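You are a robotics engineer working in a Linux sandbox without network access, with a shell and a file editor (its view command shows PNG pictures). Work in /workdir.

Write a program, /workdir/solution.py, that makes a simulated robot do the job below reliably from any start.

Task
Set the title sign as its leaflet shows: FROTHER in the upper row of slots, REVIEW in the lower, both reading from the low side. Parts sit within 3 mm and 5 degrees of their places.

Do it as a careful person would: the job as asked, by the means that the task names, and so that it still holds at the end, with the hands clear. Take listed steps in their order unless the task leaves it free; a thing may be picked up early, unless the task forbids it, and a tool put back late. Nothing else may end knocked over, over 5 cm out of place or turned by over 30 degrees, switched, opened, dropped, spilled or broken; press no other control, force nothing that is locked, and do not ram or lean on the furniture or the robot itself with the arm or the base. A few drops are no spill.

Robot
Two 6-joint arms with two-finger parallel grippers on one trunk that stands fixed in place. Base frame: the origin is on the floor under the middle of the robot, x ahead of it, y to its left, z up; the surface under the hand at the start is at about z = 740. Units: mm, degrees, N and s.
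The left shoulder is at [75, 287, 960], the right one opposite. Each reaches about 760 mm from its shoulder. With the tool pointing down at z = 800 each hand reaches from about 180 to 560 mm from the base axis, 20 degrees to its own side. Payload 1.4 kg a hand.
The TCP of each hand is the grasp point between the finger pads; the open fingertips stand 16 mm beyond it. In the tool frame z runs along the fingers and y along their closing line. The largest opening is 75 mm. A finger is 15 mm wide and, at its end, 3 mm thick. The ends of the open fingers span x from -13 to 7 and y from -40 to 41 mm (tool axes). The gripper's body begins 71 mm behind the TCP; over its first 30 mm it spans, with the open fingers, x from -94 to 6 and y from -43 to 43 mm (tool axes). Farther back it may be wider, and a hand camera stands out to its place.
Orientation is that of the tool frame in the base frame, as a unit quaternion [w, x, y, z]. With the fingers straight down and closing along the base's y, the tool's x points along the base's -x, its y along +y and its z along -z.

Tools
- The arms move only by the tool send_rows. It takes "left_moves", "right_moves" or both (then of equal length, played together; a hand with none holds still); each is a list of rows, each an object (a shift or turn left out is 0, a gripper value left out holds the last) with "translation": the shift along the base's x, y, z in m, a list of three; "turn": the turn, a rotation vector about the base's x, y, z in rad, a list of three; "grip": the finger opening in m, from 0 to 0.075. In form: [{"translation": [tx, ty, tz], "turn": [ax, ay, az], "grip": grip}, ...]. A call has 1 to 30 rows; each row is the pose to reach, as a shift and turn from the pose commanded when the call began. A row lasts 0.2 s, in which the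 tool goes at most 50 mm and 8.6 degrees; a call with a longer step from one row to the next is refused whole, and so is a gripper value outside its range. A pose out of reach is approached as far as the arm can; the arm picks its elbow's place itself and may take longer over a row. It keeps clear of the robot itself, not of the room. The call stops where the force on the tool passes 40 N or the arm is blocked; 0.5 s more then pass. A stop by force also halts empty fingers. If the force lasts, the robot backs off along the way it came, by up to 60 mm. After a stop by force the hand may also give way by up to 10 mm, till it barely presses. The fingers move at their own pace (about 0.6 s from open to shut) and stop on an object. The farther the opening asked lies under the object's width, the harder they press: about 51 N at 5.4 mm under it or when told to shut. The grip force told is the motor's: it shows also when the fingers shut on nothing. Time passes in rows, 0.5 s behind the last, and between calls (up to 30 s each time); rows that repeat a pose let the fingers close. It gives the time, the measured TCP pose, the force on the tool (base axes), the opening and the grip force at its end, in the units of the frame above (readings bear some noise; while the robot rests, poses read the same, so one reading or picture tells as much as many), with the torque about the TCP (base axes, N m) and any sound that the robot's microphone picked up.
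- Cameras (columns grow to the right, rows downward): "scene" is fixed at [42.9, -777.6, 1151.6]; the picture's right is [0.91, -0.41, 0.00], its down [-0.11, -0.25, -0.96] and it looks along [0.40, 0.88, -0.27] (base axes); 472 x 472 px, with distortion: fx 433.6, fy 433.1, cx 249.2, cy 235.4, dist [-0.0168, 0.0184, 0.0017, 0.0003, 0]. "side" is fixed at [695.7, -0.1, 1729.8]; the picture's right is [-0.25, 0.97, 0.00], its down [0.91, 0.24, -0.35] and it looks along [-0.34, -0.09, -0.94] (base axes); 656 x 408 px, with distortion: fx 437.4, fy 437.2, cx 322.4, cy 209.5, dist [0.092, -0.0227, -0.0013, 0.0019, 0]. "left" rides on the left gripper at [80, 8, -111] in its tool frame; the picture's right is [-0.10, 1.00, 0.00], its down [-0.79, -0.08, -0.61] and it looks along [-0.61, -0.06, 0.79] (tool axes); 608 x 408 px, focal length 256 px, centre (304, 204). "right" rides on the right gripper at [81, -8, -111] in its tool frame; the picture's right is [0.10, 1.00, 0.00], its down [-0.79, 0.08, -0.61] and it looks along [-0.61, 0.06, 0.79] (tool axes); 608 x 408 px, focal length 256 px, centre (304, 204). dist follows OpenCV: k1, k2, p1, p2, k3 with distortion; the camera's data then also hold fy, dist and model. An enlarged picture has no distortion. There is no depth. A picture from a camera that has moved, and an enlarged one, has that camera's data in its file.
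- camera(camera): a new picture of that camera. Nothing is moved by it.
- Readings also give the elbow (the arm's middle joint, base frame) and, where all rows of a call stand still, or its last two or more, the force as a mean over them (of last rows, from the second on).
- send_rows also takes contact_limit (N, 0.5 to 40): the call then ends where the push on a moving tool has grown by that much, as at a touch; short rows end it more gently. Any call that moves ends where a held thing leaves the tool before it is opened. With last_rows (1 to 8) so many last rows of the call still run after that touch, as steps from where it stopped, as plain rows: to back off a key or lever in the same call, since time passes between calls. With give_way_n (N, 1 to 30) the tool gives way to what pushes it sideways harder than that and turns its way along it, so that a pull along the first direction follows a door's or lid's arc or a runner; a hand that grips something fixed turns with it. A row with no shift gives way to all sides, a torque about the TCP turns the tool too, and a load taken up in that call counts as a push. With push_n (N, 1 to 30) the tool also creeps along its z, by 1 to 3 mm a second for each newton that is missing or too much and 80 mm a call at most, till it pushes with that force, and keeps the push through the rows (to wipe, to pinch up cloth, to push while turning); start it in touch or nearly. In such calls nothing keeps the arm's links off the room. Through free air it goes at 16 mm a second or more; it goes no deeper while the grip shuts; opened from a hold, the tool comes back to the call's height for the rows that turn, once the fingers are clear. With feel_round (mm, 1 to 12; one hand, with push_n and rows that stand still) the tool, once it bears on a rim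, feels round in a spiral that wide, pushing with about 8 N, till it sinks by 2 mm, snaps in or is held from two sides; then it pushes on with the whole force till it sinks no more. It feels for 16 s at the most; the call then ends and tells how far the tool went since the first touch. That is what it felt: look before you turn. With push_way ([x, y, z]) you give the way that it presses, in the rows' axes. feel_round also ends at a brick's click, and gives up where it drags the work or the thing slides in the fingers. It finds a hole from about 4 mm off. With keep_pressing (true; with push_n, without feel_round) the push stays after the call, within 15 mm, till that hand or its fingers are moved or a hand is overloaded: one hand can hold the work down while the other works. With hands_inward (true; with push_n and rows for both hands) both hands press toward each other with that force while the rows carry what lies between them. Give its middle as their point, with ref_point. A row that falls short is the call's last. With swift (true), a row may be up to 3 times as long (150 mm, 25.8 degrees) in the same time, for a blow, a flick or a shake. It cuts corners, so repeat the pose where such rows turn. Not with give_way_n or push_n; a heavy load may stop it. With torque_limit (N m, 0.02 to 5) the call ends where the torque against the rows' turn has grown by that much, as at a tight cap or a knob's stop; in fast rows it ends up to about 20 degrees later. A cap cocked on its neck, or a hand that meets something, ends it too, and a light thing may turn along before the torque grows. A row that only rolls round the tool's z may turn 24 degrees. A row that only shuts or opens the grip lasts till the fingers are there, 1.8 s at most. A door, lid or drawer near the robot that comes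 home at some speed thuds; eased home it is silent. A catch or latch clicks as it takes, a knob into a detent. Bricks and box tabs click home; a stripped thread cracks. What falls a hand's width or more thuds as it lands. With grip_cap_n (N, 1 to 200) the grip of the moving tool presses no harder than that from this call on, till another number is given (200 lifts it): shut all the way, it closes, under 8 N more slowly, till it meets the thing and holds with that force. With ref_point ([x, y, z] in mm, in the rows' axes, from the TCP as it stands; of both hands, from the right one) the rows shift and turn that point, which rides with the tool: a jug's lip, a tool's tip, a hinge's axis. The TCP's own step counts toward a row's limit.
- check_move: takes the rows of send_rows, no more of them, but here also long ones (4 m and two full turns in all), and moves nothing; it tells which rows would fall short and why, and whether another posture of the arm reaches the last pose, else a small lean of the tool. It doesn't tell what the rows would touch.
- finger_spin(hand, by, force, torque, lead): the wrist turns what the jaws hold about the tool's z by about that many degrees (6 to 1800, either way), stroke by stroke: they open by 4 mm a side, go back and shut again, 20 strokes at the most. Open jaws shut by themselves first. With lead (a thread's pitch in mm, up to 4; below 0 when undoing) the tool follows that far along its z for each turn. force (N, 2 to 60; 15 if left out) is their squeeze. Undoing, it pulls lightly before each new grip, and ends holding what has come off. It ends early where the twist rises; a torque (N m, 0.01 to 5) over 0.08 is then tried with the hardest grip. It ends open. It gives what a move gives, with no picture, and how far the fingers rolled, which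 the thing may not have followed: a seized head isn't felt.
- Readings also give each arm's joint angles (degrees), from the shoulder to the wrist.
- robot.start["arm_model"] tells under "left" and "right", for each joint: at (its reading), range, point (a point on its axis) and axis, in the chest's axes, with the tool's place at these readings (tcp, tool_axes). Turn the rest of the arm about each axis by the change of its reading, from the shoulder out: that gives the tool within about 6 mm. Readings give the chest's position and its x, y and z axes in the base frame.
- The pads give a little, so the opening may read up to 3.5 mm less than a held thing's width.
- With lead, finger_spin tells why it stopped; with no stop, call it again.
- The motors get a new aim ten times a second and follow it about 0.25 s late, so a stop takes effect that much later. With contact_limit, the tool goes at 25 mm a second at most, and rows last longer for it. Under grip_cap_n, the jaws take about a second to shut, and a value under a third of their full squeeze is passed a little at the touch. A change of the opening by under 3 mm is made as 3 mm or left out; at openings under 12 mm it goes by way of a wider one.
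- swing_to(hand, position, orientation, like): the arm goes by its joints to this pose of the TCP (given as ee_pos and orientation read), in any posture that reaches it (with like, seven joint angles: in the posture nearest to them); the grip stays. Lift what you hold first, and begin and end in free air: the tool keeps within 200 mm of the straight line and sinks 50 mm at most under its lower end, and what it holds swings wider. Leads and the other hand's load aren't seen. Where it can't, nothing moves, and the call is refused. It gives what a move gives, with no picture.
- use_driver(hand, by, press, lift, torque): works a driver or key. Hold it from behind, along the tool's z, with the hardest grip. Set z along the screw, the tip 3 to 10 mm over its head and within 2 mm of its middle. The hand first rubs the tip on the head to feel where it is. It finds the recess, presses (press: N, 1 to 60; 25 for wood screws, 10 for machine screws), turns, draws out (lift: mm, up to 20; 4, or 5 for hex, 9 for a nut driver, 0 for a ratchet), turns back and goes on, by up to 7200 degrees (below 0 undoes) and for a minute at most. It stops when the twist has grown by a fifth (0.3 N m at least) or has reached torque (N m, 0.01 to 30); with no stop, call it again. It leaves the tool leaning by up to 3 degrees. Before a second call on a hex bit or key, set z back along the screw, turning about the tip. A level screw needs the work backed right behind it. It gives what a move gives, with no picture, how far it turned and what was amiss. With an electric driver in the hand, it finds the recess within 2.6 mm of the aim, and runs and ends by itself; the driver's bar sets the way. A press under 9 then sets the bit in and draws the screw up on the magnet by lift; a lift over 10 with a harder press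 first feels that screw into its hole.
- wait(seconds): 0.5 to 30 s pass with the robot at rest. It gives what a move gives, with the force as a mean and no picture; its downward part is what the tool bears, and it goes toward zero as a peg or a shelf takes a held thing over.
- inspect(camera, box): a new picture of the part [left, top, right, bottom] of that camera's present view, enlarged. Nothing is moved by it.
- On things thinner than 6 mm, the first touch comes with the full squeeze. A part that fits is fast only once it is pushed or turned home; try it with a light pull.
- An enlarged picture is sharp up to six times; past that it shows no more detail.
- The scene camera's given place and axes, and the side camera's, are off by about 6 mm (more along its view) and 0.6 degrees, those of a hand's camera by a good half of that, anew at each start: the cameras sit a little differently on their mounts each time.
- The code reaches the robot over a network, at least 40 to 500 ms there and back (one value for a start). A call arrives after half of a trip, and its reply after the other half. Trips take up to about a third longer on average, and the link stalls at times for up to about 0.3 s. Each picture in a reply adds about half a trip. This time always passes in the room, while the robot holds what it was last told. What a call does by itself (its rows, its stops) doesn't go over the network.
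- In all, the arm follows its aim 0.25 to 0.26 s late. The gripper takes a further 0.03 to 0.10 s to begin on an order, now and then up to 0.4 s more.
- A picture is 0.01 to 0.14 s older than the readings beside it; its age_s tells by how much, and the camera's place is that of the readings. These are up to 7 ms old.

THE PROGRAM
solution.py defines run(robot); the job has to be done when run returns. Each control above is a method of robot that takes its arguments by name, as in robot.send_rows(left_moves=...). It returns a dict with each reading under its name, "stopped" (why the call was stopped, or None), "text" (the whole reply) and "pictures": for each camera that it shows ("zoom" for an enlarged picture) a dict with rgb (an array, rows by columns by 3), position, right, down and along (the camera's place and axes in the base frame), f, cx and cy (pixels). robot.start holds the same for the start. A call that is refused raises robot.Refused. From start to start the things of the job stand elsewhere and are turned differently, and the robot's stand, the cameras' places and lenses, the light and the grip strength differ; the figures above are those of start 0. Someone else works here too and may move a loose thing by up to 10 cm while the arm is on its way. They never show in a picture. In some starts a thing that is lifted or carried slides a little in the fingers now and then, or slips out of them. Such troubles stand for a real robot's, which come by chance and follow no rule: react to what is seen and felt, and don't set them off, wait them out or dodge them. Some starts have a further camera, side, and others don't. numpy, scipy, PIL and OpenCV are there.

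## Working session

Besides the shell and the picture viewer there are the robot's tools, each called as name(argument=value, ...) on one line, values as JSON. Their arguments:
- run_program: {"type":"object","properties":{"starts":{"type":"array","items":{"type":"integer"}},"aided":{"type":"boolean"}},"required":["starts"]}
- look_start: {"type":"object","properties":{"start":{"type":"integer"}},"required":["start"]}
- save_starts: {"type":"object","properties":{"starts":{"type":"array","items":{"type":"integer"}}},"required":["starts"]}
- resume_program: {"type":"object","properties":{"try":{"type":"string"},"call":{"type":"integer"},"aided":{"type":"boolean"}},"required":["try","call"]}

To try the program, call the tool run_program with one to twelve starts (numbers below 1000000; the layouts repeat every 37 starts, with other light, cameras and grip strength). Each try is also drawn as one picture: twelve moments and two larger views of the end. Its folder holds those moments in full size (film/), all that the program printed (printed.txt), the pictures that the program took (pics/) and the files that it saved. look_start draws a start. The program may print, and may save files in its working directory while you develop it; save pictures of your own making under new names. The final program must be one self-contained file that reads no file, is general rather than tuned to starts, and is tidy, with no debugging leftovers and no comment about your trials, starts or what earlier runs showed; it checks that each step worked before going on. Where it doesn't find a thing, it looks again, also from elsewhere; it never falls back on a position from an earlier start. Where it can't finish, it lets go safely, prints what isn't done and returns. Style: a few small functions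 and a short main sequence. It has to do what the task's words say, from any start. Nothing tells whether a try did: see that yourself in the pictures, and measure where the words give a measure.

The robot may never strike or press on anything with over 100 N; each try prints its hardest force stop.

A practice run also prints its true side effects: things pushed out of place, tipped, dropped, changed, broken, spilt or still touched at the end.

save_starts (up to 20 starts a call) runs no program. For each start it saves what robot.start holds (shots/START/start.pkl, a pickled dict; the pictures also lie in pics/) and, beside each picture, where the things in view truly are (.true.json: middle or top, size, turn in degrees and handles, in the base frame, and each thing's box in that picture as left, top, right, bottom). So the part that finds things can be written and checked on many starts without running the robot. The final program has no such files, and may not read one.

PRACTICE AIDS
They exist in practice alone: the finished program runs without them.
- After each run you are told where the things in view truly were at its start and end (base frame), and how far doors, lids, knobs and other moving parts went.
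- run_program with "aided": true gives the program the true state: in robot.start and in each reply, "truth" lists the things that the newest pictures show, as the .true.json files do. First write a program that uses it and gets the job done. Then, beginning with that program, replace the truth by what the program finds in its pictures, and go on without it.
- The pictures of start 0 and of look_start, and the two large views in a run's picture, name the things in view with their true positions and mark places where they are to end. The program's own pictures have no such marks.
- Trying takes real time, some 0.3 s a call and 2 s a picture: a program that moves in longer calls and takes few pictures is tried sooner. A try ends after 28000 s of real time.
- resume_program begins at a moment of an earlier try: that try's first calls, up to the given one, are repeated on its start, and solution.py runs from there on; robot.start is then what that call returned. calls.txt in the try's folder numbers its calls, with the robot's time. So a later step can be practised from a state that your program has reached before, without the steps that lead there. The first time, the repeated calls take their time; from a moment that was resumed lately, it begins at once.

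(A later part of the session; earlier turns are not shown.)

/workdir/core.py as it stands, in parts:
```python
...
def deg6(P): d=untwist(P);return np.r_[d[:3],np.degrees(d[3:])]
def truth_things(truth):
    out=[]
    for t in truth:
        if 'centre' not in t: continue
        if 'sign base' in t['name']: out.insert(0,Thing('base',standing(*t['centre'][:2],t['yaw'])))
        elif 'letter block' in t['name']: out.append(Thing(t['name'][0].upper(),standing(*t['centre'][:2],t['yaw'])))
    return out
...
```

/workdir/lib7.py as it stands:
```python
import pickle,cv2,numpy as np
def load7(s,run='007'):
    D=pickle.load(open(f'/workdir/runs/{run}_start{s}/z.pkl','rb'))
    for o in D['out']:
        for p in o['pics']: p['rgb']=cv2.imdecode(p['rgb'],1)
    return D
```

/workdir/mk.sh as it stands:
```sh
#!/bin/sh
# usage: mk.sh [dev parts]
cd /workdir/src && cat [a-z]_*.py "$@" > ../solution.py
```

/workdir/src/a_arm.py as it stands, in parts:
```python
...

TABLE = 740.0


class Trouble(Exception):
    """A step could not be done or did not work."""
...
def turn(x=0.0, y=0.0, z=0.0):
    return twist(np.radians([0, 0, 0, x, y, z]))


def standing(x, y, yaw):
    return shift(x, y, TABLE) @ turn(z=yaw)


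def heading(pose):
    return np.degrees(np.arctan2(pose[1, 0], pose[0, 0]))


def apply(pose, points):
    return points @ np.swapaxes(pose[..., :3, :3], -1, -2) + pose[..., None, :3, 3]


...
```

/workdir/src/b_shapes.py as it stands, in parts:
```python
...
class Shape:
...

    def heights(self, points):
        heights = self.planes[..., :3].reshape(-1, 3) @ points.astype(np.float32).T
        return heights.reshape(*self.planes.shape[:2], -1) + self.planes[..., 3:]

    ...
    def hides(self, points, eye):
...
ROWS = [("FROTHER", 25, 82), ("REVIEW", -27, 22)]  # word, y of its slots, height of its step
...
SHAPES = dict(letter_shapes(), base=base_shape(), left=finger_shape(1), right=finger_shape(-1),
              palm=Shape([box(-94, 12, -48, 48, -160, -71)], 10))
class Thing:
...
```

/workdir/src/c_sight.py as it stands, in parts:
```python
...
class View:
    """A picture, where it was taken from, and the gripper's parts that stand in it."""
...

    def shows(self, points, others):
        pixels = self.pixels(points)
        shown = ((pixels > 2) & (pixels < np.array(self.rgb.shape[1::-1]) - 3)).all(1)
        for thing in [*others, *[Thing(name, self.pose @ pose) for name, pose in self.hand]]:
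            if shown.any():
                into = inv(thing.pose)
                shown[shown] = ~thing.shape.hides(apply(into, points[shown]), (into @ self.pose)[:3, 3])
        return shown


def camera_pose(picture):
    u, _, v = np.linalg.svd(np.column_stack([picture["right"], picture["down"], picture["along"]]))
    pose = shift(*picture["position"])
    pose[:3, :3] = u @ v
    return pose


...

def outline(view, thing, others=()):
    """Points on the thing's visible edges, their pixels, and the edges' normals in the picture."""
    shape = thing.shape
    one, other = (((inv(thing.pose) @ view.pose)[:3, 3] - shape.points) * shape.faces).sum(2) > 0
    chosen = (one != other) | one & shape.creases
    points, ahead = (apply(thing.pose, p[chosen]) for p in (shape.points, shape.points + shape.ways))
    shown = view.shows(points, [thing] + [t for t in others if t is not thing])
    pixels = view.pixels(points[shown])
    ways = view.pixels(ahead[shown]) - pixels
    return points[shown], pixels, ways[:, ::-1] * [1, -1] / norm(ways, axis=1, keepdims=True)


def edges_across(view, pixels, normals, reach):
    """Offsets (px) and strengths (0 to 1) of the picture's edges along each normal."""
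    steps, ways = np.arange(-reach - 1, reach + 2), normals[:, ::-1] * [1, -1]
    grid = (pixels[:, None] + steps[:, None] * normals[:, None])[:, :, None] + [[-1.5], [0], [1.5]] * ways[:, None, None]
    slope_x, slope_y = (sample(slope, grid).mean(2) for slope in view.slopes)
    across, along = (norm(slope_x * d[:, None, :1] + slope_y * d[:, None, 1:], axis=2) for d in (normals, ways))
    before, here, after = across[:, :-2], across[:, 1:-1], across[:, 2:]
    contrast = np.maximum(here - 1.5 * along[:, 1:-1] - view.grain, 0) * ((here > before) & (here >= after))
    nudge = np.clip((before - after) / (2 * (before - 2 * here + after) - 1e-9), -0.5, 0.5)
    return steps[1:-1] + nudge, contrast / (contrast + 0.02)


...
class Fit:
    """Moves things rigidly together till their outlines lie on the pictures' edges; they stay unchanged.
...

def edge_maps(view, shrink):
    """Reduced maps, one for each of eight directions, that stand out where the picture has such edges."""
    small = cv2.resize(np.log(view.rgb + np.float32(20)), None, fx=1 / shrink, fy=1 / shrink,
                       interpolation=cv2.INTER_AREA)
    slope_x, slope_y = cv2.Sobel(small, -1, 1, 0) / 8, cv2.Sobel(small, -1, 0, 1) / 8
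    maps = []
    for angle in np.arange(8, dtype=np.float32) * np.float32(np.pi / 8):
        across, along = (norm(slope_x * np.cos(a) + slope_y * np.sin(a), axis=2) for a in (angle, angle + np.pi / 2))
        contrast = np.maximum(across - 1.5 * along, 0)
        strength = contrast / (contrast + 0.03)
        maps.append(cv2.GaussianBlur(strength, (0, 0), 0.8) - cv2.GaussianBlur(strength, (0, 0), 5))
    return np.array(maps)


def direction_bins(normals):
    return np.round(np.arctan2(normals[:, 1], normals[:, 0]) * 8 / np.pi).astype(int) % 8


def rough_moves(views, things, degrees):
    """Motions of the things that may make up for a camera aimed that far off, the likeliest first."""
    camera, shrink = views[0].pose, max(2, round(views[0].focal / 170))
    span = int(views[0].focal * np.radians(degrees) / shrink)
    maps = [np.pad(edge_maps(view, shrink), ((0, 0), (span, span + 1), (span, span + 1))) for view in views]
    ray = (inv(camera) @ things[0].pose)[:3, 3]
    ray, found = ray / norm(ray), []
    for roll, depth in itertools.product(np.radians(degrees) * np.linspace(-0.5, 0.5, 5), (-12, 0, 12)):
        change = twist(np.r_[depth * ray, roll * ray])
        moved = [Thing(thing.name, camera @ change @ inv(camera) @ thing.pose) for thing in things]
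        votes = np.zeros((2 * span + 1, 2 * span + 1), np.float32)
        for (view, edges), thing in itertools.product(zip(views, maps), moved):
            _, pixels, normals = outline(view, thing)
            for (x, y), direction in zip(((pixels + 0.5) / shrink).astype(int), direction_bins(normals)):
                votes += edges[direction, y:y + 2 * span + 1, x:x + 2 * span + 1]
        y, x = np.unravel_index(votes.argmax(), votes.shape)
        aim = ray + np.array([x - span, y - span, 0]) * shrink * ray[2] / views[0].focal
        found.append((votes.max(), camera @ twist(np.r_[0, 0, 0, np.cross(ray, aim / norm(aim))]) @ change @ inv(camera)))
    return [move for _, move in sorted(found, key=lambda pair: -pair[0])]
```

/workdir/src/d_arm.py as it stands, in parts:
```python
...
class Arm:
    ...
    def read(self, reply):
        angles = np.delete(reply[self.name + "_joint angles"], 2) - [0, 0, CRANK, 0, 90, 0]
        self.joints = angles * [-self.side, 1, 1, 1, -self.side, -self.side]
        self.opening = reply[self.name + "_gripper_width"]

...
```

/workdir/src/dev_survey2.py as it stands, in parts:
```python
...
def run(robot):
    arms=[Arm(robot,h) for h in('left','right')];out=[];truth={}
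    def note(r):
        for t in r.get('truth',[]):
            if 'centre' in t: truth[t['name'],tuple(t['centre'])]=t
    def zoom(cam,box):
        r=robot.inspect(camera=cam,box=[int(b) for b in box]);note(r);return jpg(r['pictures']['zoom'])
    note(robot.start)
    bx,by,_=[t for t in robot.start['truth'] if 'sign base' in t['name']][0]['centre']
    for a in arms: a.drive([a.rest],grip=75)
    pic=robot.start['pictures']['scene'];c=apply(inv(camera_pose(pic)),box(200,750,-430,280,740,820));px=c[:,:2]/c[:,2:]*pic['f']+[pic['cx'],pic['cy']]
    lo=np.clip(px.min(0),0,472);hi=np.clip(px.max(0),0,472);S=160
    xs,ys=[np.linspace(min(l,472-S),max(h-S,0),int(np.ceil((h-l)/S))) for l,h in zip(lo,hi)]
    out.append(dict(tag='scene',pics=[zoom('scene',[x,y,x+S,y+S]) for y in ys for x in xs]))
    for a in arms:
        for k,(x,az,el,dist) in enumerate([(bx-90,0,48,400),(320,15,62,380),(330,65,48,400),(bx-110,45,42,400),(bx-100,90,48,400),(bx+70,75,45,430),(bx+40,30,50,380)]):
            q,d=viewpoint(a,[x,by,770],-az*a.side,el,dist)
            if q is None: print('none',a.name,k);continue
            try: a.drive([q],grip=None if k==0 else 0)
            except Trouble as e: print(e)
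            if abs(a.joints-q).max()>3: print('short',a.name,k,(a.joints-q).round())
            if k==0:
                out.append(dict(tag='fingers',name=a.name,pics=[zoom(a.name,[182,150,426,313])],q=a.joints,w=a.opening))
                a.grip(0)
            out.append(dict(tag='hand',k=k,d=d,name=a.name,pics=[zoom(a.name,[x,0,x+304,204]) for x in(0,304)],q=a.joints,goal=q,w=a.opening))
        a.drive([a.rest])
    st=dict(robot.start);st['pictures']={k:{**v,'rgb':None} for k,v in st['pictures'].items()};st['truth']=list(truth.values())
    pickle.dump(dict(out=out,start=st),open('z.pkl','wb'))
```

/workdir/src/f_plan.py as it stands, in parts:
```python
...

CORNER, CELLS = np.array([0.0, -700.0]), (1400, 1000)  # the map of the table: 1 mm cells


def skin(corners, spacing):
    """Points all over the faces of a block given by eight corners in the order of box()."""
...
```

View /workdir/v/a.jpg

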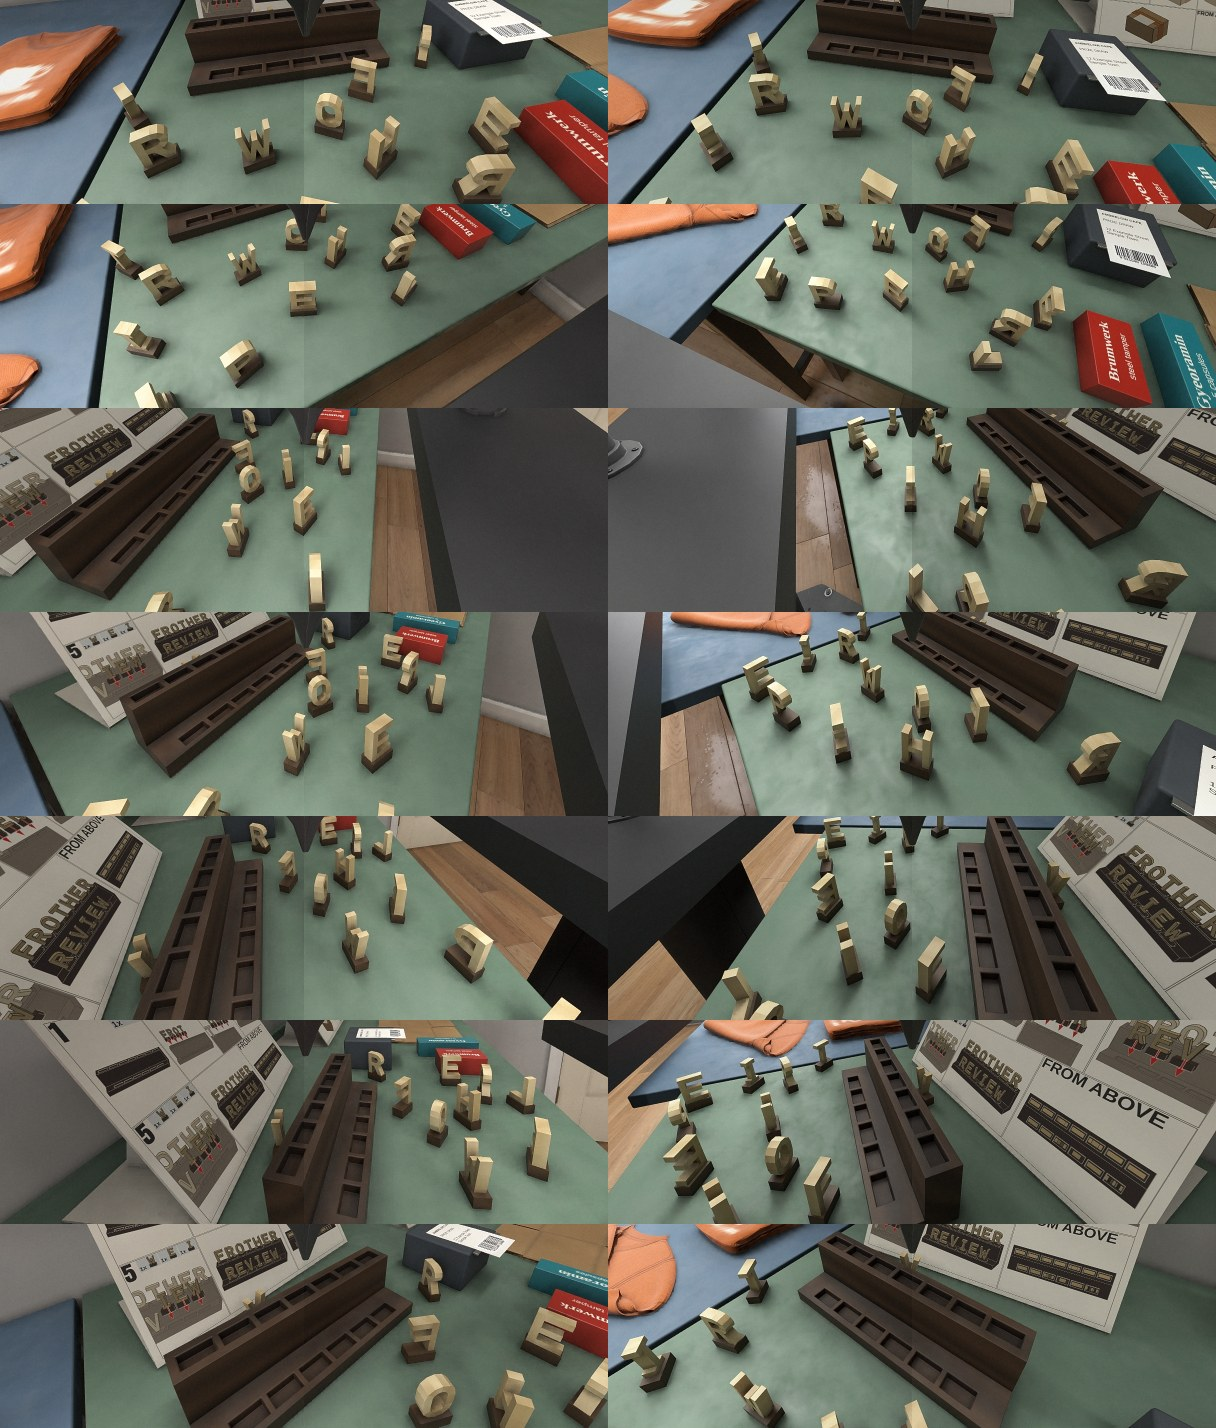

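```bash
cd /workdir && sed -i 's/(bx-90,0,48,400)/(bx-70,0,48,400)/; s/(bx+70,75,45,430)/(bx+70,85,45,430)/' src/dev_survey2.py && ./mk.sh dev_survey2.py
```

```text
(no output)
```

run_program(starts=[38,41,44,82,48,49,51,56,57,58,60,61], aided=true)

```text
start 38: the program ran to its end; ended at 74 s after 56 calls; force stops 0; side effects: none; picture: runs/012_start38/film.png
truly, at the start (base frame, mm): stepped sign base middle [581.0, -119.0, 781.0], turned -92.0 degrees; f letter block middle [476.0, -236.0, 771.0], turned 49.0 degrees; r letter block middle [381.0, 10.0, 771.0], turned -95.0 degrees; o letter block middle [294.0, 111.0, 771.0], turned -37.0 degrees; t letter block middle [491.0, -150.0, 771.0], turned 144.0 degrees; h letter block middle [463.0, 7.0, 771.0], turned 179.0 degrees; e letter block middle [296.0, -120.0, 771.0], turned 102.0 degrees; r letter block middle [432.0, -175.0, 771.0], turned 13.0 degrees; r letter block middle [355.0, -140.0, 771.0], turned -120.0 degrees; e letter block middle [485.0, -325.0, 771.0], turned -34.0 degrees; v letter block middle [670.0, -149.0, 771.0], turned 157.0 degrees; i letter block middle [399.0, -241.0, 771.0], turned -55.0 degrees; e letter block middle [403.0, -45.0, 771.0], turned -62.0 degrees; w letter block middle [475.0, -47.0, 771.0], turned -94.0 degrees; l letter block middle [330.0, -230.0, 771.0], turned -71.0 degrees; p letter block middle [330.0, -5.0, 771.0], turned -75.0 degrees
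truly, at the end (base frame, mm): stepped sign base middle [581.0, -119.0, 781.0], turned -92.0 degrees; f letter block middle [476.0, -236.0, 771.0], turned 49.0 degrees; r letter block middle [381.0, 10.0, 771.0], turned -95.0 degrees; o letter block middle [294.0, 111.0, 771.0], turned -37.0 degrees; t letter block middle [491.0, -150.0, 771.0], turned 144.0 degrees; h letter block middle [463.0, 7.0, 771.0], turned 179.0 degrees; e letter block middle [296.0, -120.0, 771.0], turned 102.0 degrees; r letter block middle [432.0, -175.0, 771.0], turned 13.0 degrees; r letter block middle [355.0, -140.0, 771.0], turned -120.0 degrees; e letter block middle [485.0, -325.0, 771.0], turned -34.0 degrees; v letter block middle [670.0, -149.0, 771.0], turned 157.0 degrees; i letter block middle [399.0, -241.0, 771.0], turned -55.0 degrees; e letter block middle [403.0, -45.0, 771.0], turned -62.0 degrees; w letter block middle [475.0, -47.0, 771.0], turned -94.0 degrees; tamper box middle [385.0, -375.0, 760.0], turned 0.0 degrees; address label middle [555.0, -410.0, 815.0], turned -90.0 degrees

start 41: the program ran to its end; ended at 73 s after 56 calls; force stops 0; side effects: none; picture: runs/012_start41/film.png
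truly, at the start (base frame, mm): stepped sign base middle [613.0, -162.0, 781.0], turned -82.0 degrees; f letter block middle [401.0, -19.0, 771.0], turned 97.0 degrees; r letter block middle [320.0, -200.0, 771.0], turned 114.0 degrees; o letter block middle [485.0, -321.0, 771.0], turned -66.0 degrees; t letter block middle [510.0, -211.0, 771.0], turned -59.0 degrees; h letter block middle [493.0, -42.0, 771.0], turned -73.0 degrees; e letter block middle [460.0, -170.0, 771.0], turned -121.0 degrees; r letter block middle [325.0, -34.0, 771.0], turned 64.0 degrees; r letter block middle [378.0, -411.0, 771.0], turned 111.0 degrees; e letter block middle [448.0, -108.0, 771.0], turned -75.0 degrees; v letter block middle [508.0, -393.0, 771.0], turned 9.0 degrees; i letter block middle [381.0, -81.0, 771.0], turned -144.0 degrees; e letter block middle [641.0, -416.0, 771.0], turned -140.0 degrees; w letter block middle [383.0, -238.0, 771.0], turned 66.0 degrees; l letter block middle [330.0, -330.0, 771.0], turned -71.0 degrees; p letter block middle [330.0, -105.0, 771.0], turned -75.0 degrees
truly, at the end (base frame, mm): stepped sign base middle [613.0, -162.0, 781.0], turned -82.0 degrees; f letter block middle [401.0, -19.0, 771.0], turned 97.0 degrees; r letter block middle [320.0, -200.0, 771.0], turned 114.0 degrees; o letter block middle [485.0, -321.0, 771.0], turned -66.0 degrees; t letter block middle [510.0, -211.0, 771.0], turned -59.0 degrees; h letter block middle [493.0, -42.0, 771.0], turned -73.0 degrees; e letter block middle [460.0, -170.0, 771.0], turned -121.0 degrees; r letter block middle [325.0, -34.0, 771.0], turned 64.0 degrees; r letter block middle [378.0, -411.0, 771.0], turned 111.0 degrees; e letter block middle [448.0, -108.0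, 771.0], turned -75.0 degrees; v letter block middle [508.0, -393.0, 771.0], turned 9.0 degrees; i letter block middle [381.0, -81.0, 771.0], turned -144.0 degrees; e letter block middle [641.0, -416.0, 771.0], turned -140.0 degrees; w letter block middle [383.0, -238.0, 771.0], turned 66.0 degrees; l letter block middle [330.0, -330.0, 771.0], turned -71.0 degrees; tamper box middle [385.0, -475.0, 760.0], turned 0.0 degrees

start 44: the program ran to its end; ended at 55 s after 56 calls; force stops 0; side effects: none; picture: runs/012_start44/film.png
truly, at the start (base frame, mm): stepped sign base middle [577.0, -58.0, 781.0], turned -85.0 degrees; f letter block middle [423.0, -300.0, 771.0], turned 87.0 degrees; r letter block middle [485.0, 90.0, 771.0], turned 130.0 degrees; o letter block middle [677.0, -107.0, 771.0], turned -30.0 degrees; t letter block middle [539.0, -313.0, 771.0], turned 115.0 degrees; h letter block middle [381.0, -63.0, 771.0], turned -70.0 degrees; e letter block middle [381.0, 3.0, 771.0], turned 63.0 degrees; r letter block middle [439.0, 23.0, 771.0], turned -84.0 degrees; r letter block middle [380.0, -250.0, 771.0], turned -28.0 degrees; e letter block middle [317.0, -101.0, 771.0], turned -55.0 degrees; v letter block middle [470.0, -209.0, 771.0], turned 162.0 degrees; i letter block middle [621.0, -269.0, 771.0], turned -96.0 degrees; e letter block middle [453.0, -65.0, 771.0], turned -82.0 degrees; w letter block middle [422.0, -155.0, 771.0], turned 89.0 degrees; p letter block middle [330.0, -5.0, 771.0], turned -75.0 degrees; capsule sleeve middle [395.0, -465.0, 760.0], turned 0.0 degrees
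truly, at the end (base frame, mm): stepped sign base middle [577.0, -58.0, 781.0], turned -85.0 degrees; f letter block middle [423.0, -300.0, 771.0], turned 87.0 degrees; r letter block middle [485.0, 90.0, 771.0], turned 130.0 degrees; o letter block middle [677.0, -107.0, 771.0], turned -30.0 degrees; t letter block middle [539.0, -313.0, 771.0], turned 115.0 degrees; h letter block middle [381.0, -63.0, 771.0], turned -70.0 degrees; e letter block middle [381.0, 3.0, 771.0], turned 63.0 degrees; r letter block middle [439.0, 23.0, 771.0], turned -84.0 degrees; r letter block middle [380.0, -250.0, 771.0], turned -28.0 degrees; e letter block middle [317.0, -101.0, 771.0], turned -55.0 degrees; v letter block middle [470.0, -209.0, 771.0], turned 162.0 degrees; i letter block middle [621.0, -269.0, 771.0], turned -96.0 degrees; e letter block middle [453.0, -65.0, 771.0], turned -82.0 degrees; w letter block middle [422.0, -155.0, 771.0], turned 89.0 degrees; tamper box middle [385.0, -375.0, 760.0], turned 0.0 degrees; address label middle [555.0, -410.0, 815.0], turned -90.0 degrees

start 82: the program ran to its end; ended at 55 s after 56 calls; force stops 0; side effects: none; picture: runs/012_start82/film.png
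truly, at the start (base frame, mm): stepped sign base middle [590.0, -187.0, 781.0], turned -89.0 degrees; f letter block middle [678.0, -393.0, 771.0], turned 70.0 degrees; r letter block middle [462.0, -219.0, 771.0], turned -83.0 degrees; o letter block middle [381.0, -57.0, 771.0], turned 88.0 degrees; t letter block middle [446.0, -43.0, 771.0], turned -107.0 degrees; h letter block middle [298.0, -39.0, 771.0], turned 120.0 degrees; e letter block middle [379.0, -149.0, 771.0], turned -109.0 degrees; r letter block middle [340.0, -250.0, 771.0], turned -87.0 degrees; r letter block middle [500.0, -97.0, 771.0], turned 125.0 degrees; e letter block middle [685.0, -61.0, 771.0], turned 90.0 degrees; v letter block middle [490.0, -340.0, 771.0], turned -53.0 degrees; i letter block middle [429.0, -356.0, 771.0], turned 34.0 degrees; e letter block middle [706.0, -228.0, 771.0], turned -109.0 degrees; w letter block middle [394.0, -299.0, 771.0], turned 11.0 degrees; p letter block middle [330.0, -105.0, 771.0], turned -75.0 degrees; l letter block middle [330.0, -330.0, 771.0], turned -71.0 degrees
truly, at the end (base frame, mm): stepped sign base middle [590.0, -187.0, 781.0], turned -89.0 degrees; f letter block middle [678.0, -393.0, 771.0], turned 70.0 degrees; r letter block middle [462.0, -219.0, 771.0], turned -83.0 degrees; o letter block middle [381.0, -57.0, 771.0], turned 88.0 degrees; t letter block middle [446.0, -43.0, 771.0], turned -107.0 degrees; h letter block middle [298.0, -39.0, 771.0], turned 120.0 degrees; e letter block middle [379.0, -149.0, 771.0], turned -109.0 degrees; r letter block middle [340.0, -250.0, 771.0], turned -87.0 degrees; r letter block middle [500.0, -97.0, 771.0], turned 125.0 degrees; e letter block middle [685.0, -61.0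, 771.0], turned 90.0 degrees; v letter block middle [490.0, -340.0, 771.0], turned -53.0 degrees; i letter block middle [429.0, -356.0, 771.0], turned 34.0 degrees; e letter block middle [706.0, -228.0, 771.0], turned -109.0 degrees; w letter block middle [394.0, -299.0, 771.0], turned 11.0 degrees; l letter block middle [330.0, -330.0, 771.0], turned -71.0 degrees; orange t-shirt middle [360.0, 345.0, 749.0], its own corners (two of the hem, then the upper outer ends) [[388.0, 360.0, 748.0], [466.0, 439.0, 755.0], [440.0, 120.0, 741.0], [461.0, 412.0, 748.0]], the middle of its top edge [484.0, 375.0, 742.0], 46% lying open

start 48: the program ran to its end; ended at 46 s after 56 calls; force stops 0; side effects: none; picture: runs/012_start48/film.png
truly, at the start (base frame, mm): stepped sign base middle [590.0, -130.0, 781.0], turned -90.0 degrees; f letter block middle [474.0, -54.0, 771.0], turned 105.0 degrees; r letter block middle [368.0, 57.0, 771.0], turned 25.0 degrees; o letter block middle [313.0, -122.0, 771.0], turned 75.0 degrees; t letter block middle [381.0, -306.0, 771.0], turned -32.0 degrees; h letter block middle [455.0, 9.0, 771.0], turned 151.0 degrees; e letter block middle [422.0, -150.0, 771.0], turned -58.0 degrees; r letter block middle [506.0, -322.0, 771.0], turned 60.0 degrees; r letter block middle [482.0, -173.0, 771.0], turned -15.0 degrees; e letter block middle [438.0, 63.0, 771.0], turned -11.0 degrees; v letter block middle [686.0, -84.0, 771.0], turned 155.0 degrees; i letter block middle [681.0, -297.0, 771.0], turned 132.0 degrees; e letter block middle [320.0, 6.0, 771.0], turned 22.0 degrees; w letter block middle [395.0, -234.0, 771.0], turned -33.0 degrees; p letter block middle [330.0, -55.0, 771.0], turned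 -75.0 degrees; tamper box middle [385.0, -425.0, 760.0], turned 0.0 degrees
truly, at the end (base frame, mm): stepped sign base middle [590.0, -130.0, 781.0], turned -90.0 degrees; f letter block middle [474.0, -54.0, 771.0], turned 105.0 degrees; r letter block middle [368.0, 57.0, 771.0], turned 25.0 degrees; o letter block middle [313.0, -122.0, 771.0], turned 75.0 degrees; t letter block middle [381.0, -306.0, 771.0], turned -32.0 degrees; h letter block middle [455.0, 9.0, 771.0], turned 151.0 degrees; e letter block middle [422.0, -150.0, 771.0], turned -58.0 degrees; r letter block middle [506.0, -322.0, 771.0], turned 60.0 degrees; r letter block middle [482.0, -173.0, 771.0], turned -15.0 degrees; e letter block middle [438.0, 63.0, 771.0], turned -11.0 degrees; v letter block middle [686.0, -84.0, 771.0], turned 155.0 degrees; i letter block middle [681.0, -297.0, 771.0], turned 132.0 degrees; e letter block middle [320.0, 6.0, 771.0], turned 22.0 degrees; w letter block middle [395.0, -234.0, 771.0], turned -33.0 degrees; tamper box middle [385.0, -425.0, 760.0], turned 0.0 degrees; address label middle [555.0, -460.0, 815.0], turned -90.0 degrees

start 49: the program ran to its end; ended at 63 s after 56 calls; force stops 0; side effects: none; picture: runs/012_start49/film.png
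truly, at the start (base frame, mm): stepped sign base middle [558.0, 5.0, 781.0], turned 81.0 degrees; f letter block middle [472.0, -266.0, 771.0], turned -102.0 degrees; r letter block middle [453.0, 126.0, 771.0], turned -18.0 degrees; o letter block middle [347.0, 112.0, 771.0], turned -15.0 degrees; t letter block middle [334.0, -87.0, 771.0], turned -158.0 degrees; h letter block middle [436.0, -133.0, 771.0], turned -106.0 degrees; e letter block middle [520.0, -202.0, 771.0], turned -30.0 degrees; r letter block middle [405.0, -3.0, 771.0], turned -173.0 degrees; r letter block middle [452.0, 60.0, 771.0], turned -107.0 degrees; e letter block middle [287.0, 66.0, 771.0], turned 137.0 degrees; v letter block middle [359.0, -183.0, 771.0], turned -51.0 degrees; i letter block middle [352.0, -249.0, 771.0], turned -96.0 degrees; e letter block middle [407.0, -237.0, 771.0], turned 169.0 degrees; w letter block middle [347.0, 52.0, 771.0], turned 35.0 degrees; p letter block middle [280.0, -5.0, 771.0], turned -75.0 degrees; l letter block middle [280.0, -230.0, 771.0], turned -71.0 degrees
truly, at the end (base frame, mm): stepped sign base middle [558.0, 5.0, 781.0], turned 81.0 degrees; f letter block middle [472.0, -266.0, 771.0], turned -102.0 degrees; r letter block middle [453.0, 126.0, 771.0], turned -18.0 degrees; o letter block middle [347.0, 112.0, 771.0], turned -15.0 degrees; t letter block middle [334.0, -87.0, 771.0], turned -158.0 degrees; h letter block middle [436.0, -133.0, 771.0], turned -106.0 degrees; e letter block middle [520.0, -202.0, 771.0], turned -30.0 degrees; r letter block middle [405.0, -3.0, 771.0], turned -173.0 degrees; r letter block middle [452.0, 60.0, 771.0], turned -107.0 degrees; e letter block middle [287.0, 66.0, 771.0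], turned 137.0 degrees; v letter block middle [359.0, -183.0, 771.0], turned -51.0 degrees; i letter block middle [352.0, -249.0, 771.0], turned -96.0 degrees; e letter block middle [407.0, -237.0, 771.0], turned 169.0 degrees; w letter block middle [347.0, 52.0, 771.0], turned 35.0 degrees; address label middle [505.0, -410.0, 815.0], turned -90.0 degrees; tamper box middle [335.0, -375.0, 760.0], turned 0.0 degrees

start 51: the program ran to its end; ended at 50 s after 56 calls; force stops 0; side effects: none; picture: runs/012_start51/film.png
truly, at the start (base frame, mm): stepped sign base middle [587.0, -37.0, 781.0], turned -91.0 degrees; f letter block middle [500.0, -25.0, 771.0], turned -55.0 degrees; r letter block middle [689.0, -29.0, 771.0], turned 19.0 degrees; o letter block middle [475.0, 115.0, 771.0], turned -34.0 degrees; t letter block middle [456.0, 40.0, 771.0], turned -73.0 degrees; h letter block middle [497.0, -158.0, 771.0], turned -151.0 degrees; e letter block middle [480.0, 164.0, 771.0], turned -24.0 degrees; r letter block middle [477.0, -109.0, 771.0], turned -37.0 degrees; r letter block middle [559.0, 179.0, 771.0], turned 75.0 degrees; e letter block middle [332.0, -116.0, 771.0], turned -109.0 degrees; v letter block middle [428.0, -212.0, 771.0], turned -148.0 degrees; i letter block middle [387.0, -107.0, 771.0], turned -9.0 degrees; e letter block middle [685.0, 50.0, 771.0], turned 46.0 degrees; w letter block middle [403.0, -26.0, 771.0], turned 110.0 degrees; p letter block middle [330.0, 45.0, 771.0], turned -75.0 degrees; l letter block middle [330.0, -180.0, 771.0], turned -71.0 degrees
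truly, at the end (base frame, mm): stepped sign base middle [587.0, -37.0, 781.0], turned -91.0 degrees; f letter block middle [500.0, -25.0, 771.0], turned -55.0 degrees; r letter block middle [689.0, -29.0, 771.0], turned 19.0 degrees; o letter block middle [475.0, 115.0, 771.0], turned -34.0 degrees; t letter block middle [456.0, 40.0, 771.0], turned -73.0 degrees; h letter block middle [497.0, -158.0, 771.0], turned -151.0 degrees; e letter block middle [480.0, 164.0, 771.0], turned -24.0 degrees; r letter block middle [477.0, -109.0, 771.0], turned -37.0 degrees; r letter block middle [559.0, 179.0, 771.0], turned 75.0 degrees; e letter block middle [332.0, -116.0, 771.0], turned -109.0 degrees; v letter block middle [428.0, -212.0, 771.0], turned -148.0 degrees; i letter block middle [387.0, -107.0, 771.0], turned -9.0 degrees; e letter block middle [685.0, 50.0, 771.0], turned 46.0 degrees; w letter block middle [403.0, -26.0, 771.0], turned 110.0 degrees; address label middle [555.0, -360.0, 815.0], turned -90.0 degrees; tamper box middle [385.0, -325.0, 760.0], turned 0.0 degrees

start 56: the program ran to its end; ended at 66 s after 56 calls; force stops 0; side effects: none; picture: runs/012_start56/film.png
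truly, at the start (base frame, mm): stepped sign base middle [688.0, -75.0, 781.0], turned -91.0 degrees; f letter block middle [471.0, -319.0, 771.0], turned -25.0 degrees; r letter block middle [402.0, -207.0, 771.0], turned 45.0 degrees; o letter block middle [401.0, -120.0, 771.0], turned -118.0 degrees; t letter block middle [459.0, -117.0, 771.0], turned 164.0 degrees; h letter block middle [461.0, -29.0, 771.0], turned 125.0 degrees; e letter block middle [527.0, 35.0, 771.0], turned -72.0 degrees; r letter block middle [593.0, 24.0, 771.0], turned 158.0 degrees; r letter block middle [536.0, -144.0, 771.0], turned 137.0 degrees; e letter block middle [373.0, -358.0, 771.0], turned 100.0 degrees; v letter block middle [570.0, -330.0, 771.0], turned -86.0 degrees; i letter block middle [600.0, -145.0, 771.0], turned -81.0 degrees; e letter block middle [483.0, -195.0, 771.0], turned -107.0 degrees; w letter block middle [467.0, 40.0, 771.0], turned -107.0 degrees; orange t-shirt middle [410.0, 395.0, 749.0], its own corners (two of the hem, then the upper outer ends) [[438.0, 410.0, 748.0], [516.0, 489.0, 755.0], [490.0, 170.0, 741.0], [511.0, 462.0, 748.0]], the middle of its top edge [534.0, 425.0, 742.0], 46% lying open; capsule sleeve middle [445.0, -515.0, 760.0], turned 0.0 degrees
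truly, at the end (base frame, mm): stepped sign base middle [688.0, -75.0, 781.0], turned -91.0 degrees; f letter block middle [471.0, -319.0, 771.0], turned -25.0 degrees; r letter block middle [402.0, -207.0, 771.0], turned 45.0 degrees; o letter block middle [401.0, -120.0, 771.0], turned -118.0 degrees; t letter block middle [459.0, -117.0, 771.0], turned 164.0 degrees; h letter block middle [461.0, -29.0, 771.0], turned 125.0 degrees; e letter block middle [527.0, 35.0, 771.0], turned -72.0 degrees; r letter block middle [593.0, 24.0, 771.0], turned 158.0 degrees; r letter block middle [536.0, -144.0, 771.0], turned 137.0 degrees; e letter block middle [373.0, -358.0, 771.0], turned 100.0 degrees; v letter block middle [570.0, -330.0, 771.0], turned -86.0 degrees; i letter block middle [600.0, -145.0, 771.0], turned -81.0 degrees; e letter block middle [483.0, -195.0, 771.0], turned -107.0 degrees; w letter block middle [467.0, 40.0, 771.0], turned -107.0 degrees; l letter block middle [380.0, -280.0, 771.0], turned -71.0 degrees; tamper box middle [435.0, -425.0, 760.0], turned 0.0 degrees

start 57: the program ran to its end; ended at 71 s after 56 calls; force stops 0; side effects: none; picture: runs/012_start57/film.png
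truly, at the start (base frame, mm): stepped sign base middle [542.0, 19.0, 781.0], turned 79.0 degrees; f letter block middle [294.0, 133.0, 771.0], turned 19.0 degrees; r letter block middle [519.0, -306.0, 771.0], turned 109.0 degrees; o letter block middle [527.0, -247.0, 771.0], turned -115.0 degrees; t letter block middle [332.0, -236.0, 771.0], turned 18.0 degrees; h letter block middle [269.0, 84.0, 771.0], turned 159.0 degrees; e letter block middle [320.0, -98.0, 771.0], turned 99.0 degrees; r letter block middle [395.0, 43.0, 771.0], turned -5.0 degrees; r letter block middle [407.0, 87.0, 771.0], turned -29.0 degrees; e letter block middle [325.0, 53.0, 771.0], turned -63.0 degrees; v letter block middle [418.0, -218.0, 771.0], turned -86.0 degrees; i letter block middle [485.0, -169.0, 771.0], turned 177.0 degrees; e letter block middle [407.0, -100.0, 771.0], turned 129.0 degrees; w letter block middle [381.0, -40.0, 771.0], turned 161.0 degrees; l letter block middle [280.0, -230.0, 771.0], turned -71.0 degrees; p letter block middle [280.0, -5.0, 771.0], turned -75.0 degrees
truly, at the end (base frame, mm): stepped sign base middle [542.0, 19.0, 781.0], turned 79.0 degrees; f letter block middle [294.0, 133.0, 771.0], turned 19.0 degrees; r letter block middle [519.0, -306.0, 771.0], turned 109.0 degrees; o letter block middle [527.0, -247.0, 771.0], turned -115.0 degrees; t letter block middle [332.0, -236.0, 771.0], turned 18.0 degrees; h letter block middle [269.0, 84.0, 771.0], turned 159.0 degrees; e letter block middle [320.0, -98.0, 771.0], turned 99.0 degrees; r letter block middle [395.0, 43.0, 771.0], turned -5.0 degrees; r letter block middle [407.0, 87.0, 771.0], turned -29.0 degrees; e letter block middle [325.0, 53.0, 771.0], turned -63.0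 degrees; v letter block middle [418.0, -218.0, 771.0], turned -86.0 degrees; i letter block middle [485.0, -169.0, 771.0], turned 177.0 degrees; e letter block middle [407.0, -100.0, 771.0], turned 129.0 degrees; w letter block middle [381.0, -40.0, 771.0], turned 161.0 degrees; address label middle [505.0, -410.0, 815.0], turned -90.0 degrees; tamper box middle [335.0, -375.0, 760.0], turned 0.0 degrees

start 58: the program ran to its end; ended at 54 s after 56 calls; force stops 0; side effects: none; picture: runs/012_start58/film.png
truly, at the start (base frame, mm): stepped sign base middle [582.0, 4.0, 781.0], turned -88.0 degrees; f letter block middle [399.0, 46.0, 771.0], turned 86.0 degrees; r letter block middle [661.0, 239.0, 771.0], turned 122.0 degrees; o letter block middle [368.0, 238.0, 771.0], turned -36.0 degrees; t letter block middle [313.0, 156.0, 771.0], turned 0.0 degrees; h letter block middle [463.0, 106.0, 771.0], turned 32.0 degrees; e letter block middle [369.0, 161.0, 771.0], turned 134.0 degrees; r letter block middle [667.0, 72.0, 771.0], turned -97.0 degrees; r letter block middle [554.0, -214.0, 771.0], turned -151.0 degrees; e letter block middle [371.0, -71.0, 771.0], turned -101.0 degrees; v letter block middle [460.0, -99.0, 771.0], turned -156.0 degrees; i letter block middle [469.0, 16.0, 771.0], turned 138.0 degrees; e letter block middle [492.0, -47.0, 771.0], turned -97.0 degrees; w letter block middle [444.0, 204.0, 771.0], turned -135.0 degrees; p letter block middle [330.0, 95.0, 771.0], turned -75.0 degrees; l letter block middle [330.0, -130.0, 771.0], turned -71.0 degrees
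truly, at the end (base frame, mm): stepped sign base middle [582.0, 4.0, 781.0], turned -88.0 degrees; f letter block middle [399.0, 46.0, 771.0], turned 86.0 degrees; r letter block middle [661.0, 239.0, 771.0], turned 122.0 degrees; o letter block middle [368.0, 238.0, 771.0], turned -36.0 degrees; t letter block middle [313.0, 156.0, 771.0], turned 0.0 degrees; h letter block middle [463.0, 106.0, 771.0], turned 32.0 degrees; e letter block middle [369.0, 161.0, 771.0], turned 134.0 degrees; r letter block middle [667.0, 72.0, 771.0], turned -97.0 degrees; r letter block middle [554.0, -214.0, 771.0], turned -151.0 degrees; e letter block middle [371.0, -71.0, 771.0], turned -101.0 degrees; v letter block middle [460.0, -99.0, 771.0], turned -156.0 degrees; i letter block middle [469.0, 16.0, 771.0], turned 138.0 degrees; e letter block middle [492.0, -47.0, 771.0], turned -97.0 degrees; w letter block middle [444.0, 204.0, 771.0], turned -135.0 degrees; address label middle [555.0, -310.0, 815.0], turned -90.0 degrees; capsule sleeve middle [395.0, -365.0, 760.0], turned 0.0 degrees

start 60: the program ran to its end; ended at 67 s after 56 calls; force stops 0; side effects: none; picture: runs/012_start60/film.png
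truly, at the start (base frame, mm): stepped sign base middle [577.0, -57.0, 781.0], turned -90.0 degrees; f letter block middle [422.0, 16.0, 771.0], turned -123.0 degrees; r letter block middle [370.0, -169.0, 771.0], turned 137.0 degrees; o letter block middle [318.0, 65.0, 771.0], turned -132.0 degrees; t letter block middle [418.0, -264.0, 771.0], turned -29.0 degrees; h letter block middle [376.0, 68.0, 771.0], turned -15.0 degrees; e letter block middle [385.0, -64.0, 771.0], turned 44.0 degrees; r letter block middle [439.0, -167.0, 771.0], turned 120.0 degrees; r letter block middle [472.0, -223.0, 771.0], turned 40.0 degrees; e letter block middle [448.0, -65.0, 771.0], turned 131.0 degrees; v letter block middle [644.0, -309.0, 771.0], turned -122.0 degrees; i letter block middle [316.0, -149.0, 771.0], turned 97.0 degrees; e letter block middle [654.0, -124.0, 771.0], turned -91.0 degrees; w letter block middle [440.0, 116.0, 771.0], turned -162.0 degrees; l letter block middle [330.0, -230.0, 771.0], turned -71.0 degrees; p letter block middle [330.0, -5.0, 771.0], turned -75.0 degrees
truly, at the end (base frame, mm): stepped sign base middle [577.0, -57.0, 781.0], turned -90.0 degrees; f letter block middle [422.0, 16.0, 771.0], turned -123.0 degrees; r letter block middle [370.0, -169.0, 771.0], turned 137.0 degrees; o letter block middle [318.0, 65.0, 771.0], turned -132.0 degrees; t letter block middle [418.0, -264.0, 771.0], turned -29.0 degrees; h letter block middle [376.0, 68.0, 771.0], turned -15.0 degrees; e letter block middle [385.0, -64.0, 771.0], turned 44.0 degrees; r letter block middle [439.0, -167.0, 771.0], turned 120.0 degrees; r letter block middle [472.0, -223.0, 771.0], turned 40.0 degrees; e letter block middle [448.0, -65.0, 771.0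], turned 131.0 degrees; v letter block middle [644.0, -309.0, 771.0], turned -122.0 degrees; i letter block middle [316.0, -149.0, 771.0], turned 97.0 degrees; e letter block middle [654.0, -124.0, 771.0], turned -91.0 degrees; w letter block middle [440.0, 116.0, 771.0], turned -162.0 degrees; address label middle [555.0, -410.0, 815.0], turned -90.0 degrees; tamper box middle [385.0, -375.0, 760.0], turned 0.0 degrees

start 61: the program ran to its end; ended at 57 s after 54 calls; force stops 0; side effects: none; picture: runs/012_start61/film.png
truly, at the start (base frame, mm): stepped sign base middle [490.0, -30.0, 781.0], turned -90.0 degrees; f letter block middle [378.0, 60.0, 771.0], turned -53.0 degrees; r letter block middle [383.0, -21.0, 771.0], turned -92.0 degrees; o letter block middle [303.0, 56.0, 771.0], turned -101.0 degrees; t letter block middle [362.0, 120.0, 771.0], turned -45.0 degrees; h letter block middle [578.0, -20.0, 771.0], turned -131.0 degrees; e letter block middle [306.0, -16.0, 771.0], turned 152.0 degrees; r letter block middle [293.0, -240.0, 771.0], turned 155.0 degrees; r letter block middle [213.0, -234.0, 771.0], turned -64.0 degrees; e letter block middle [198.0, -89.0, 771.0], turned -40.0 degrees; v letter block middle [370.0, -196.0, 771.0], turned -113.0 degrees; i letter block middle [576.0, -127.0, 771.0], turned -22.0 degrees; e letter block middle [329.0, 176.0, 771.0], turned 123.0 degrees; w letter block middle [349.0, -112.0, 771.0], turned 137.0 degrees; p letter block middle [230.0, 45.0, 771.0], turned -75.0 degrees; l letter block middle [230.0, -180.0, 771.0], turned -71.0 degrees
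truly, at the end (base frame, mm): stepped sign base middle [490.0, -30.0, 781.0], turned -90.0 degrees; f letter block middle [378.0, 60.0, 771.0], turned -53.0 degrees; r letter block middle [383.0, -21.0, 771.0], turned -92.0 degrees; o letter block middle [303.0, 56.0, 771.0], turned -101.0 degrees; t letter block middle [362.0, 120.0, 771.0], turned -45.0 degrees; h letter block middle [578.0, -20.0, 771.0], turned -131.0 degrees; e letter block middle [306.0, -16.0, 771.0], turned 152.0 degrees; r letter block middle [293.0, -240.0, 771.0], turned 155.0 degrees; r letter block middle [213.0, -234.0, 771.0], turned -64.0 degrees; e letter block middle [198.0, -89.0, 771.0], turned -40.0 degrees; v letter block middle [370.0, -196.0, 771.0], turned -113.0 degrees; i letter block middle [576.0, -127.0, 771.0], turned -22.0 degrees; e letter block middle [329.0, 176.0, 771.0], turned 123.0 degrees; w letter block middle [349.0, -112.0, 771.0], turned 137.0 degrees; address label middle [455.0, -360.0, 815.0], turned -90.0 degrees; label feeder middle [481.0, -360.0, 777.0], turned -90.0 degrees
```

```bash
cd /workdir && python3 - <<'E'
s=open('src/c_sight.py').read()
a=s.index('def outline');b=s.index('def edges_across')
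s=s[:a]+'''def outline(view, thing, others=()):
    """Points on the thing's visible edges, their pixels, and the edges' normals in the picture."""
    points, ways = thing.shape.facing((inv(thing.pose) @ view.pose)[:3, 3])
    points, ahead = apply(thing.pose, points), apply(thing.pose, points + ways)
    shown = view.shows(points, [thing] + [t for t in others if t is not thing])
    pixels = view.pixels(points[shown])
    ways = view.pixels(ahead[shown]) - pixels
    return points[shown], pixels, ways[:, ::-1] * [1, -1] / norm(ways, axis=1, keepdims=True)


'''+s[b:]
s=s.replace('''def edge_maps(view, shrink):
    """Reduced maps, one for each of eight directions, that stand out where the picture has such edges."""
    small = cv2.resize(np.log(view.rgb + np.float32(20)), None, fx=1 / shrink, fy=1 / shrink,
                       interpolation=cv2.INTER_AREA)''','''def edge_maps(rgb, shrink):
    """Reduced maps, one for each of eight directions, that stand out where the picture has such edges."""
    small = cv2.resize(np.log(rgb + np.float32(20)), None, fx=1 / shrink, fy=1 / shrink, interpolation=cv2.INTER_AREA)''')
s=s.replace("edge_maps(view, shrink), ((0","edge_maps(view.rgb, shrink), ((0")
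s=s.replace('''    def shows(self''','''    def flatten(self, image, height, cell=1):
        """The image laid on the map of the table at that height (0 where it doesn't reach)."""
        lens = np.array([[self.focal, 0, self.centre[0]], [0, self.focal, self.centre[1]], [0, 0, 1]])
        plane = np.array([[cell, 0, CORNER[0]], [0, cell, CORNER[1]], [0, 0, TABLE + height], [0, 0, 1]])
        return cv2.warpPerspective(image, lens @ inv(self.pose)[:3] @ plane, (CELLS[1] // cell, CELLS[0] // cell),
                                   flags=cv2.INTER_LINEAR | cv2.WARP_INVERSE_MAP)

    def shows(self''')
open('src/c_sight.py','w').write(s)
s=open('src/b_shapes.py').read()
s=s.replace('''    def heights(self''','''    def facing(self, eye):
        """Points and directions of the contours and creases that are turned toward the eye."""
        one, other = ((eye - self.points) * self.faces).sum(2) > 0
        chosen = (one != other) | one & self.creases
        return self.points[chosen], self.ways[chosen]

    def heights(self''')
open('src/b_shapes.py','w').write(s)
s=open('src/f_plan.py').read()
s=s.replace('CORNER, CELLS = np.array([0.0, -700.0]), (1400, 1000)  # the map of the table: 1 mm cells\n\n\n','')
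open('src/f_plan.py','w').write(s)
s=open('src/a_arm.py').read()
s=s.replace("TABLE = 740.0\n","TABLE = 740.0\nCORNER, CELLS = np.array([60.0, -600.0]), (1200, 780)  # the map of the table: its origin, its size in mm (y, x)\n")
open('src/a_arm.py','w').write(s)
E
cat > src/e_survey.py <<'E'


# ---------------------------------------------------------------- finding the base, calibrating the arms

def base_guesses(views, cell=3, span=60):
    """Poses at which the base's level edges match the pictures of one camera, the likeliest first."""
    levels, maps = np.array([0, ROWS[1][2], ROWS[0][2]]), []
    for level in levels:
        cover = sum(view.flatten(np.ones(view.rgb.shape[:2], np.float32), level) for view in views)
        flat = sum(view.flatten(view.rgb.astype(np.float32), level) for view in views) / (cover[..., None] + 1e-3)
        inside = cv2.erode(cv2.resize(np.minimum(cover, 1), None, fx=1 / cell, fy=1 / cell), np.ones((5, 5)))
        maps.append(np.pad(edge_maps(flat, cell) * inside, ((0, 0), (span, span), (span, span))))
    shape, (rows, columns), found = SHAPES["base"], np.array(CELLS) // cell, []
    for yaw in np.arange(0, 360, 2):
        eye = (inv(standing(550, 0, yaw)) @ views[0].pose)[:3, 3]
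        points, ways = (a[::2] for a in shape.facing(eye))
        off = abs(points[:, 2:] - levels)
        keep = (off.min(1) < 0.5) & ~shape.hides(points, eye)
        spots = np.round(apply(turn(z=yaw), points[keep])[:, :2] / cell).astype(int) + span
        votes = np.zeros((rows, columns), np.float32)
        for level, direction, (x, y) in zip(off[keep].argmin(1), direction_bins(apply(turn(z=yaw + 90), ways[keep])), spots):
            votes += maps[level][direction, y:y + rows, x:x + columns]
        y, x = np.unravel_index(votes.argmax(), votes.shape)
        found.append((votes.max(), standing(*CORNER + cell * np.array([x, y]) + 1, yaw)))
    return [pose for _, pose in sorted(found, key=lambda pair: -pair[0])]


def best(fits):
    return max(fits, key=lambda fit: fit.support * fit.count ** 0.5)


def upright(pose):
    return standing(*pose[:2, 3], heading(pose))


def find_base(views):
    fit = best(Fit(views, [Thing("base", pose)], [8, 8, 6, 0.5, 0.5, 3], (12, 7, 4, 3))
               for pose in base_guesses(views)[:8])
    if fit.support < 0.3:
        raise Trouble("the sign base is not to be seen")
    return fit
E
cat > replay.py <<'E'
from core import *
from lib7 import load7
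import time,pickle
SETS=[(s,'012') for s in(38,41,44,82,48,49,51,56,57,58,60,61)]+[(3,'011'),(15,'011')]
class Stub: pass
def load(s,run):
    D=load7(s,run);r=Stub();r.start=D['start'];TH=truth_things(D['start']['truth'])
    scene=[View(p,camera_pose(p)) for p in D['out'][0]['pics']]
    return D,r,TH,scene
E
cat > t17.py <<'E'
from replay import *
for s,run in SETS:
    D,r,TH,scene=load(s,run);t=time.time()
    G=base_guesses(scene);t1=time.time()-t
    F=[Fit(scene,[Thing('base',p)],[8,8,6,.5,.5,3],(12,7,4,3)) for p in G[:8]];f=best(F)
    print(s,len(TH),len(scene),np.array([norm(deg6(inv(TH[0].pose)@g)) for g in G[:5]]).round(),deg6(inv(TH[0].pose)@f.pose),np.array([x.support for x in F]),'%.1f %.1f'%(t1,time.time()-t))
E
export OMP_NUM_THREADS=1; python3 t17.py
```

```text
38 16 6 [  9.   7.   9. 185.  10.] [ 5.85 -0.75 -4.4   0.22  0.13  0.22] [0.77 0.77 0.77 0.6  0.77 0.21 0.21 0.25] 2.4 3.1
41 16 6 [ 16.  16.  15.  16. 191.] [-1.89  1.64  7.74  0.83 -0.02 -0.46] [0.8  0.8  0.8  0.8  0.61 0.13 0.61 0.1 ] 1.8 2.1
44 16 6 [348.  21. 423.  19. 348.] [-7.18 -4.67 -6.41  0.28  0.33 -0.42] [0.25 0.69 0.23 0.69 0.24 0.69 0.22 0.15] 1.6 2.0
82 16 6 [  7.   7.   9.   8. 185.] [ 6.87 -1.91  0.56  0.28 -0.28 -0.34] [0.76 0.76 0.76 0.76 0.66 0.66 0.76 0.16] 1.6 2.1
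48 16 6 [ 20.  20.  20. 394. 252.] [-9.76  1.83 -5.19  0.33  0.39  0.13] [0.79 0.79 0.79 0.2  0.15 0.13 0.58 0.79] 1.6 1.9
49 16 6 [ 32.  30. 336. 184.  26.] [ 23.81 -17.46   3.14  -1.13  -0.66   0.48] [0.79 0.79 0.21 0.47 0.79 0.19 0.47 0.13] 1.6 1.9
51 16 6 [ 10.  10.  10. 367. 368.] [ -9.74   6.02 -13.17   0.27   0.02  -0.8 ] [0.8  0.8  0.8  0.21 0.21 0.21 0.5  0.19] 1.6 2.0
56 16 6 [ 14.  14.  17. 189. 318.] [ 6.2   9.59  5.59 -0.29 -0.45  0.74] [0.78 0.78 0.78 0.44 0.23 0.28 0.44 0.24] 1.6 2.0
57 16 6 [ 28.  28. 337.  29. 169.] [ -4.27  -2.14 -15.87  -0.19   0.58   0.01] [0.8  0.8  0.17 0.8  0.19 0.16 0.12 0.22] 1.7 2.0
58 16 6 [6. 6. 6. 7. 7.] [ 4.33 -0.62  4.58  0.37 -0.48 -0.73] [0.8  0.8  0.8  0.8  0.8  0.3  0.26 0.16] 1.6 2.2
60 16 6 [ 17.  20.  20. 190. 318.] [ 0.73 17.38 -8.64  0.15  0.06  0.37] [0.83 0.83 0.84 0.65 0.3  0.26 0.2  0.13] 2.0 2.4
61 16 4 [ 22.  18. 186. 211.  21.] [  1.24   5.25 -12.03   0.32   0.15  -0.37] [0.79 0.79 0.63 0.2  0.79 0.79 0.24 0.64] 1.9 2.4
3 16 6 [  9.   5.   7.   9. 373.] [ 6.22  3.96  8.11  0.51  0.32 -0.4 ] [0.81 0.81 0.81 0.81 0.18 0.26 0.1  0.19] 2.1 2.6
15 16 6 [  8.   8.   6. 409.  12.] [-3.46 -6.58  0.56 -0.29 -0.15 -0.32] [0.78 0.78 0.78 0.25 0.78 0.18 0.29 0.41] 2.1 2.7
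```

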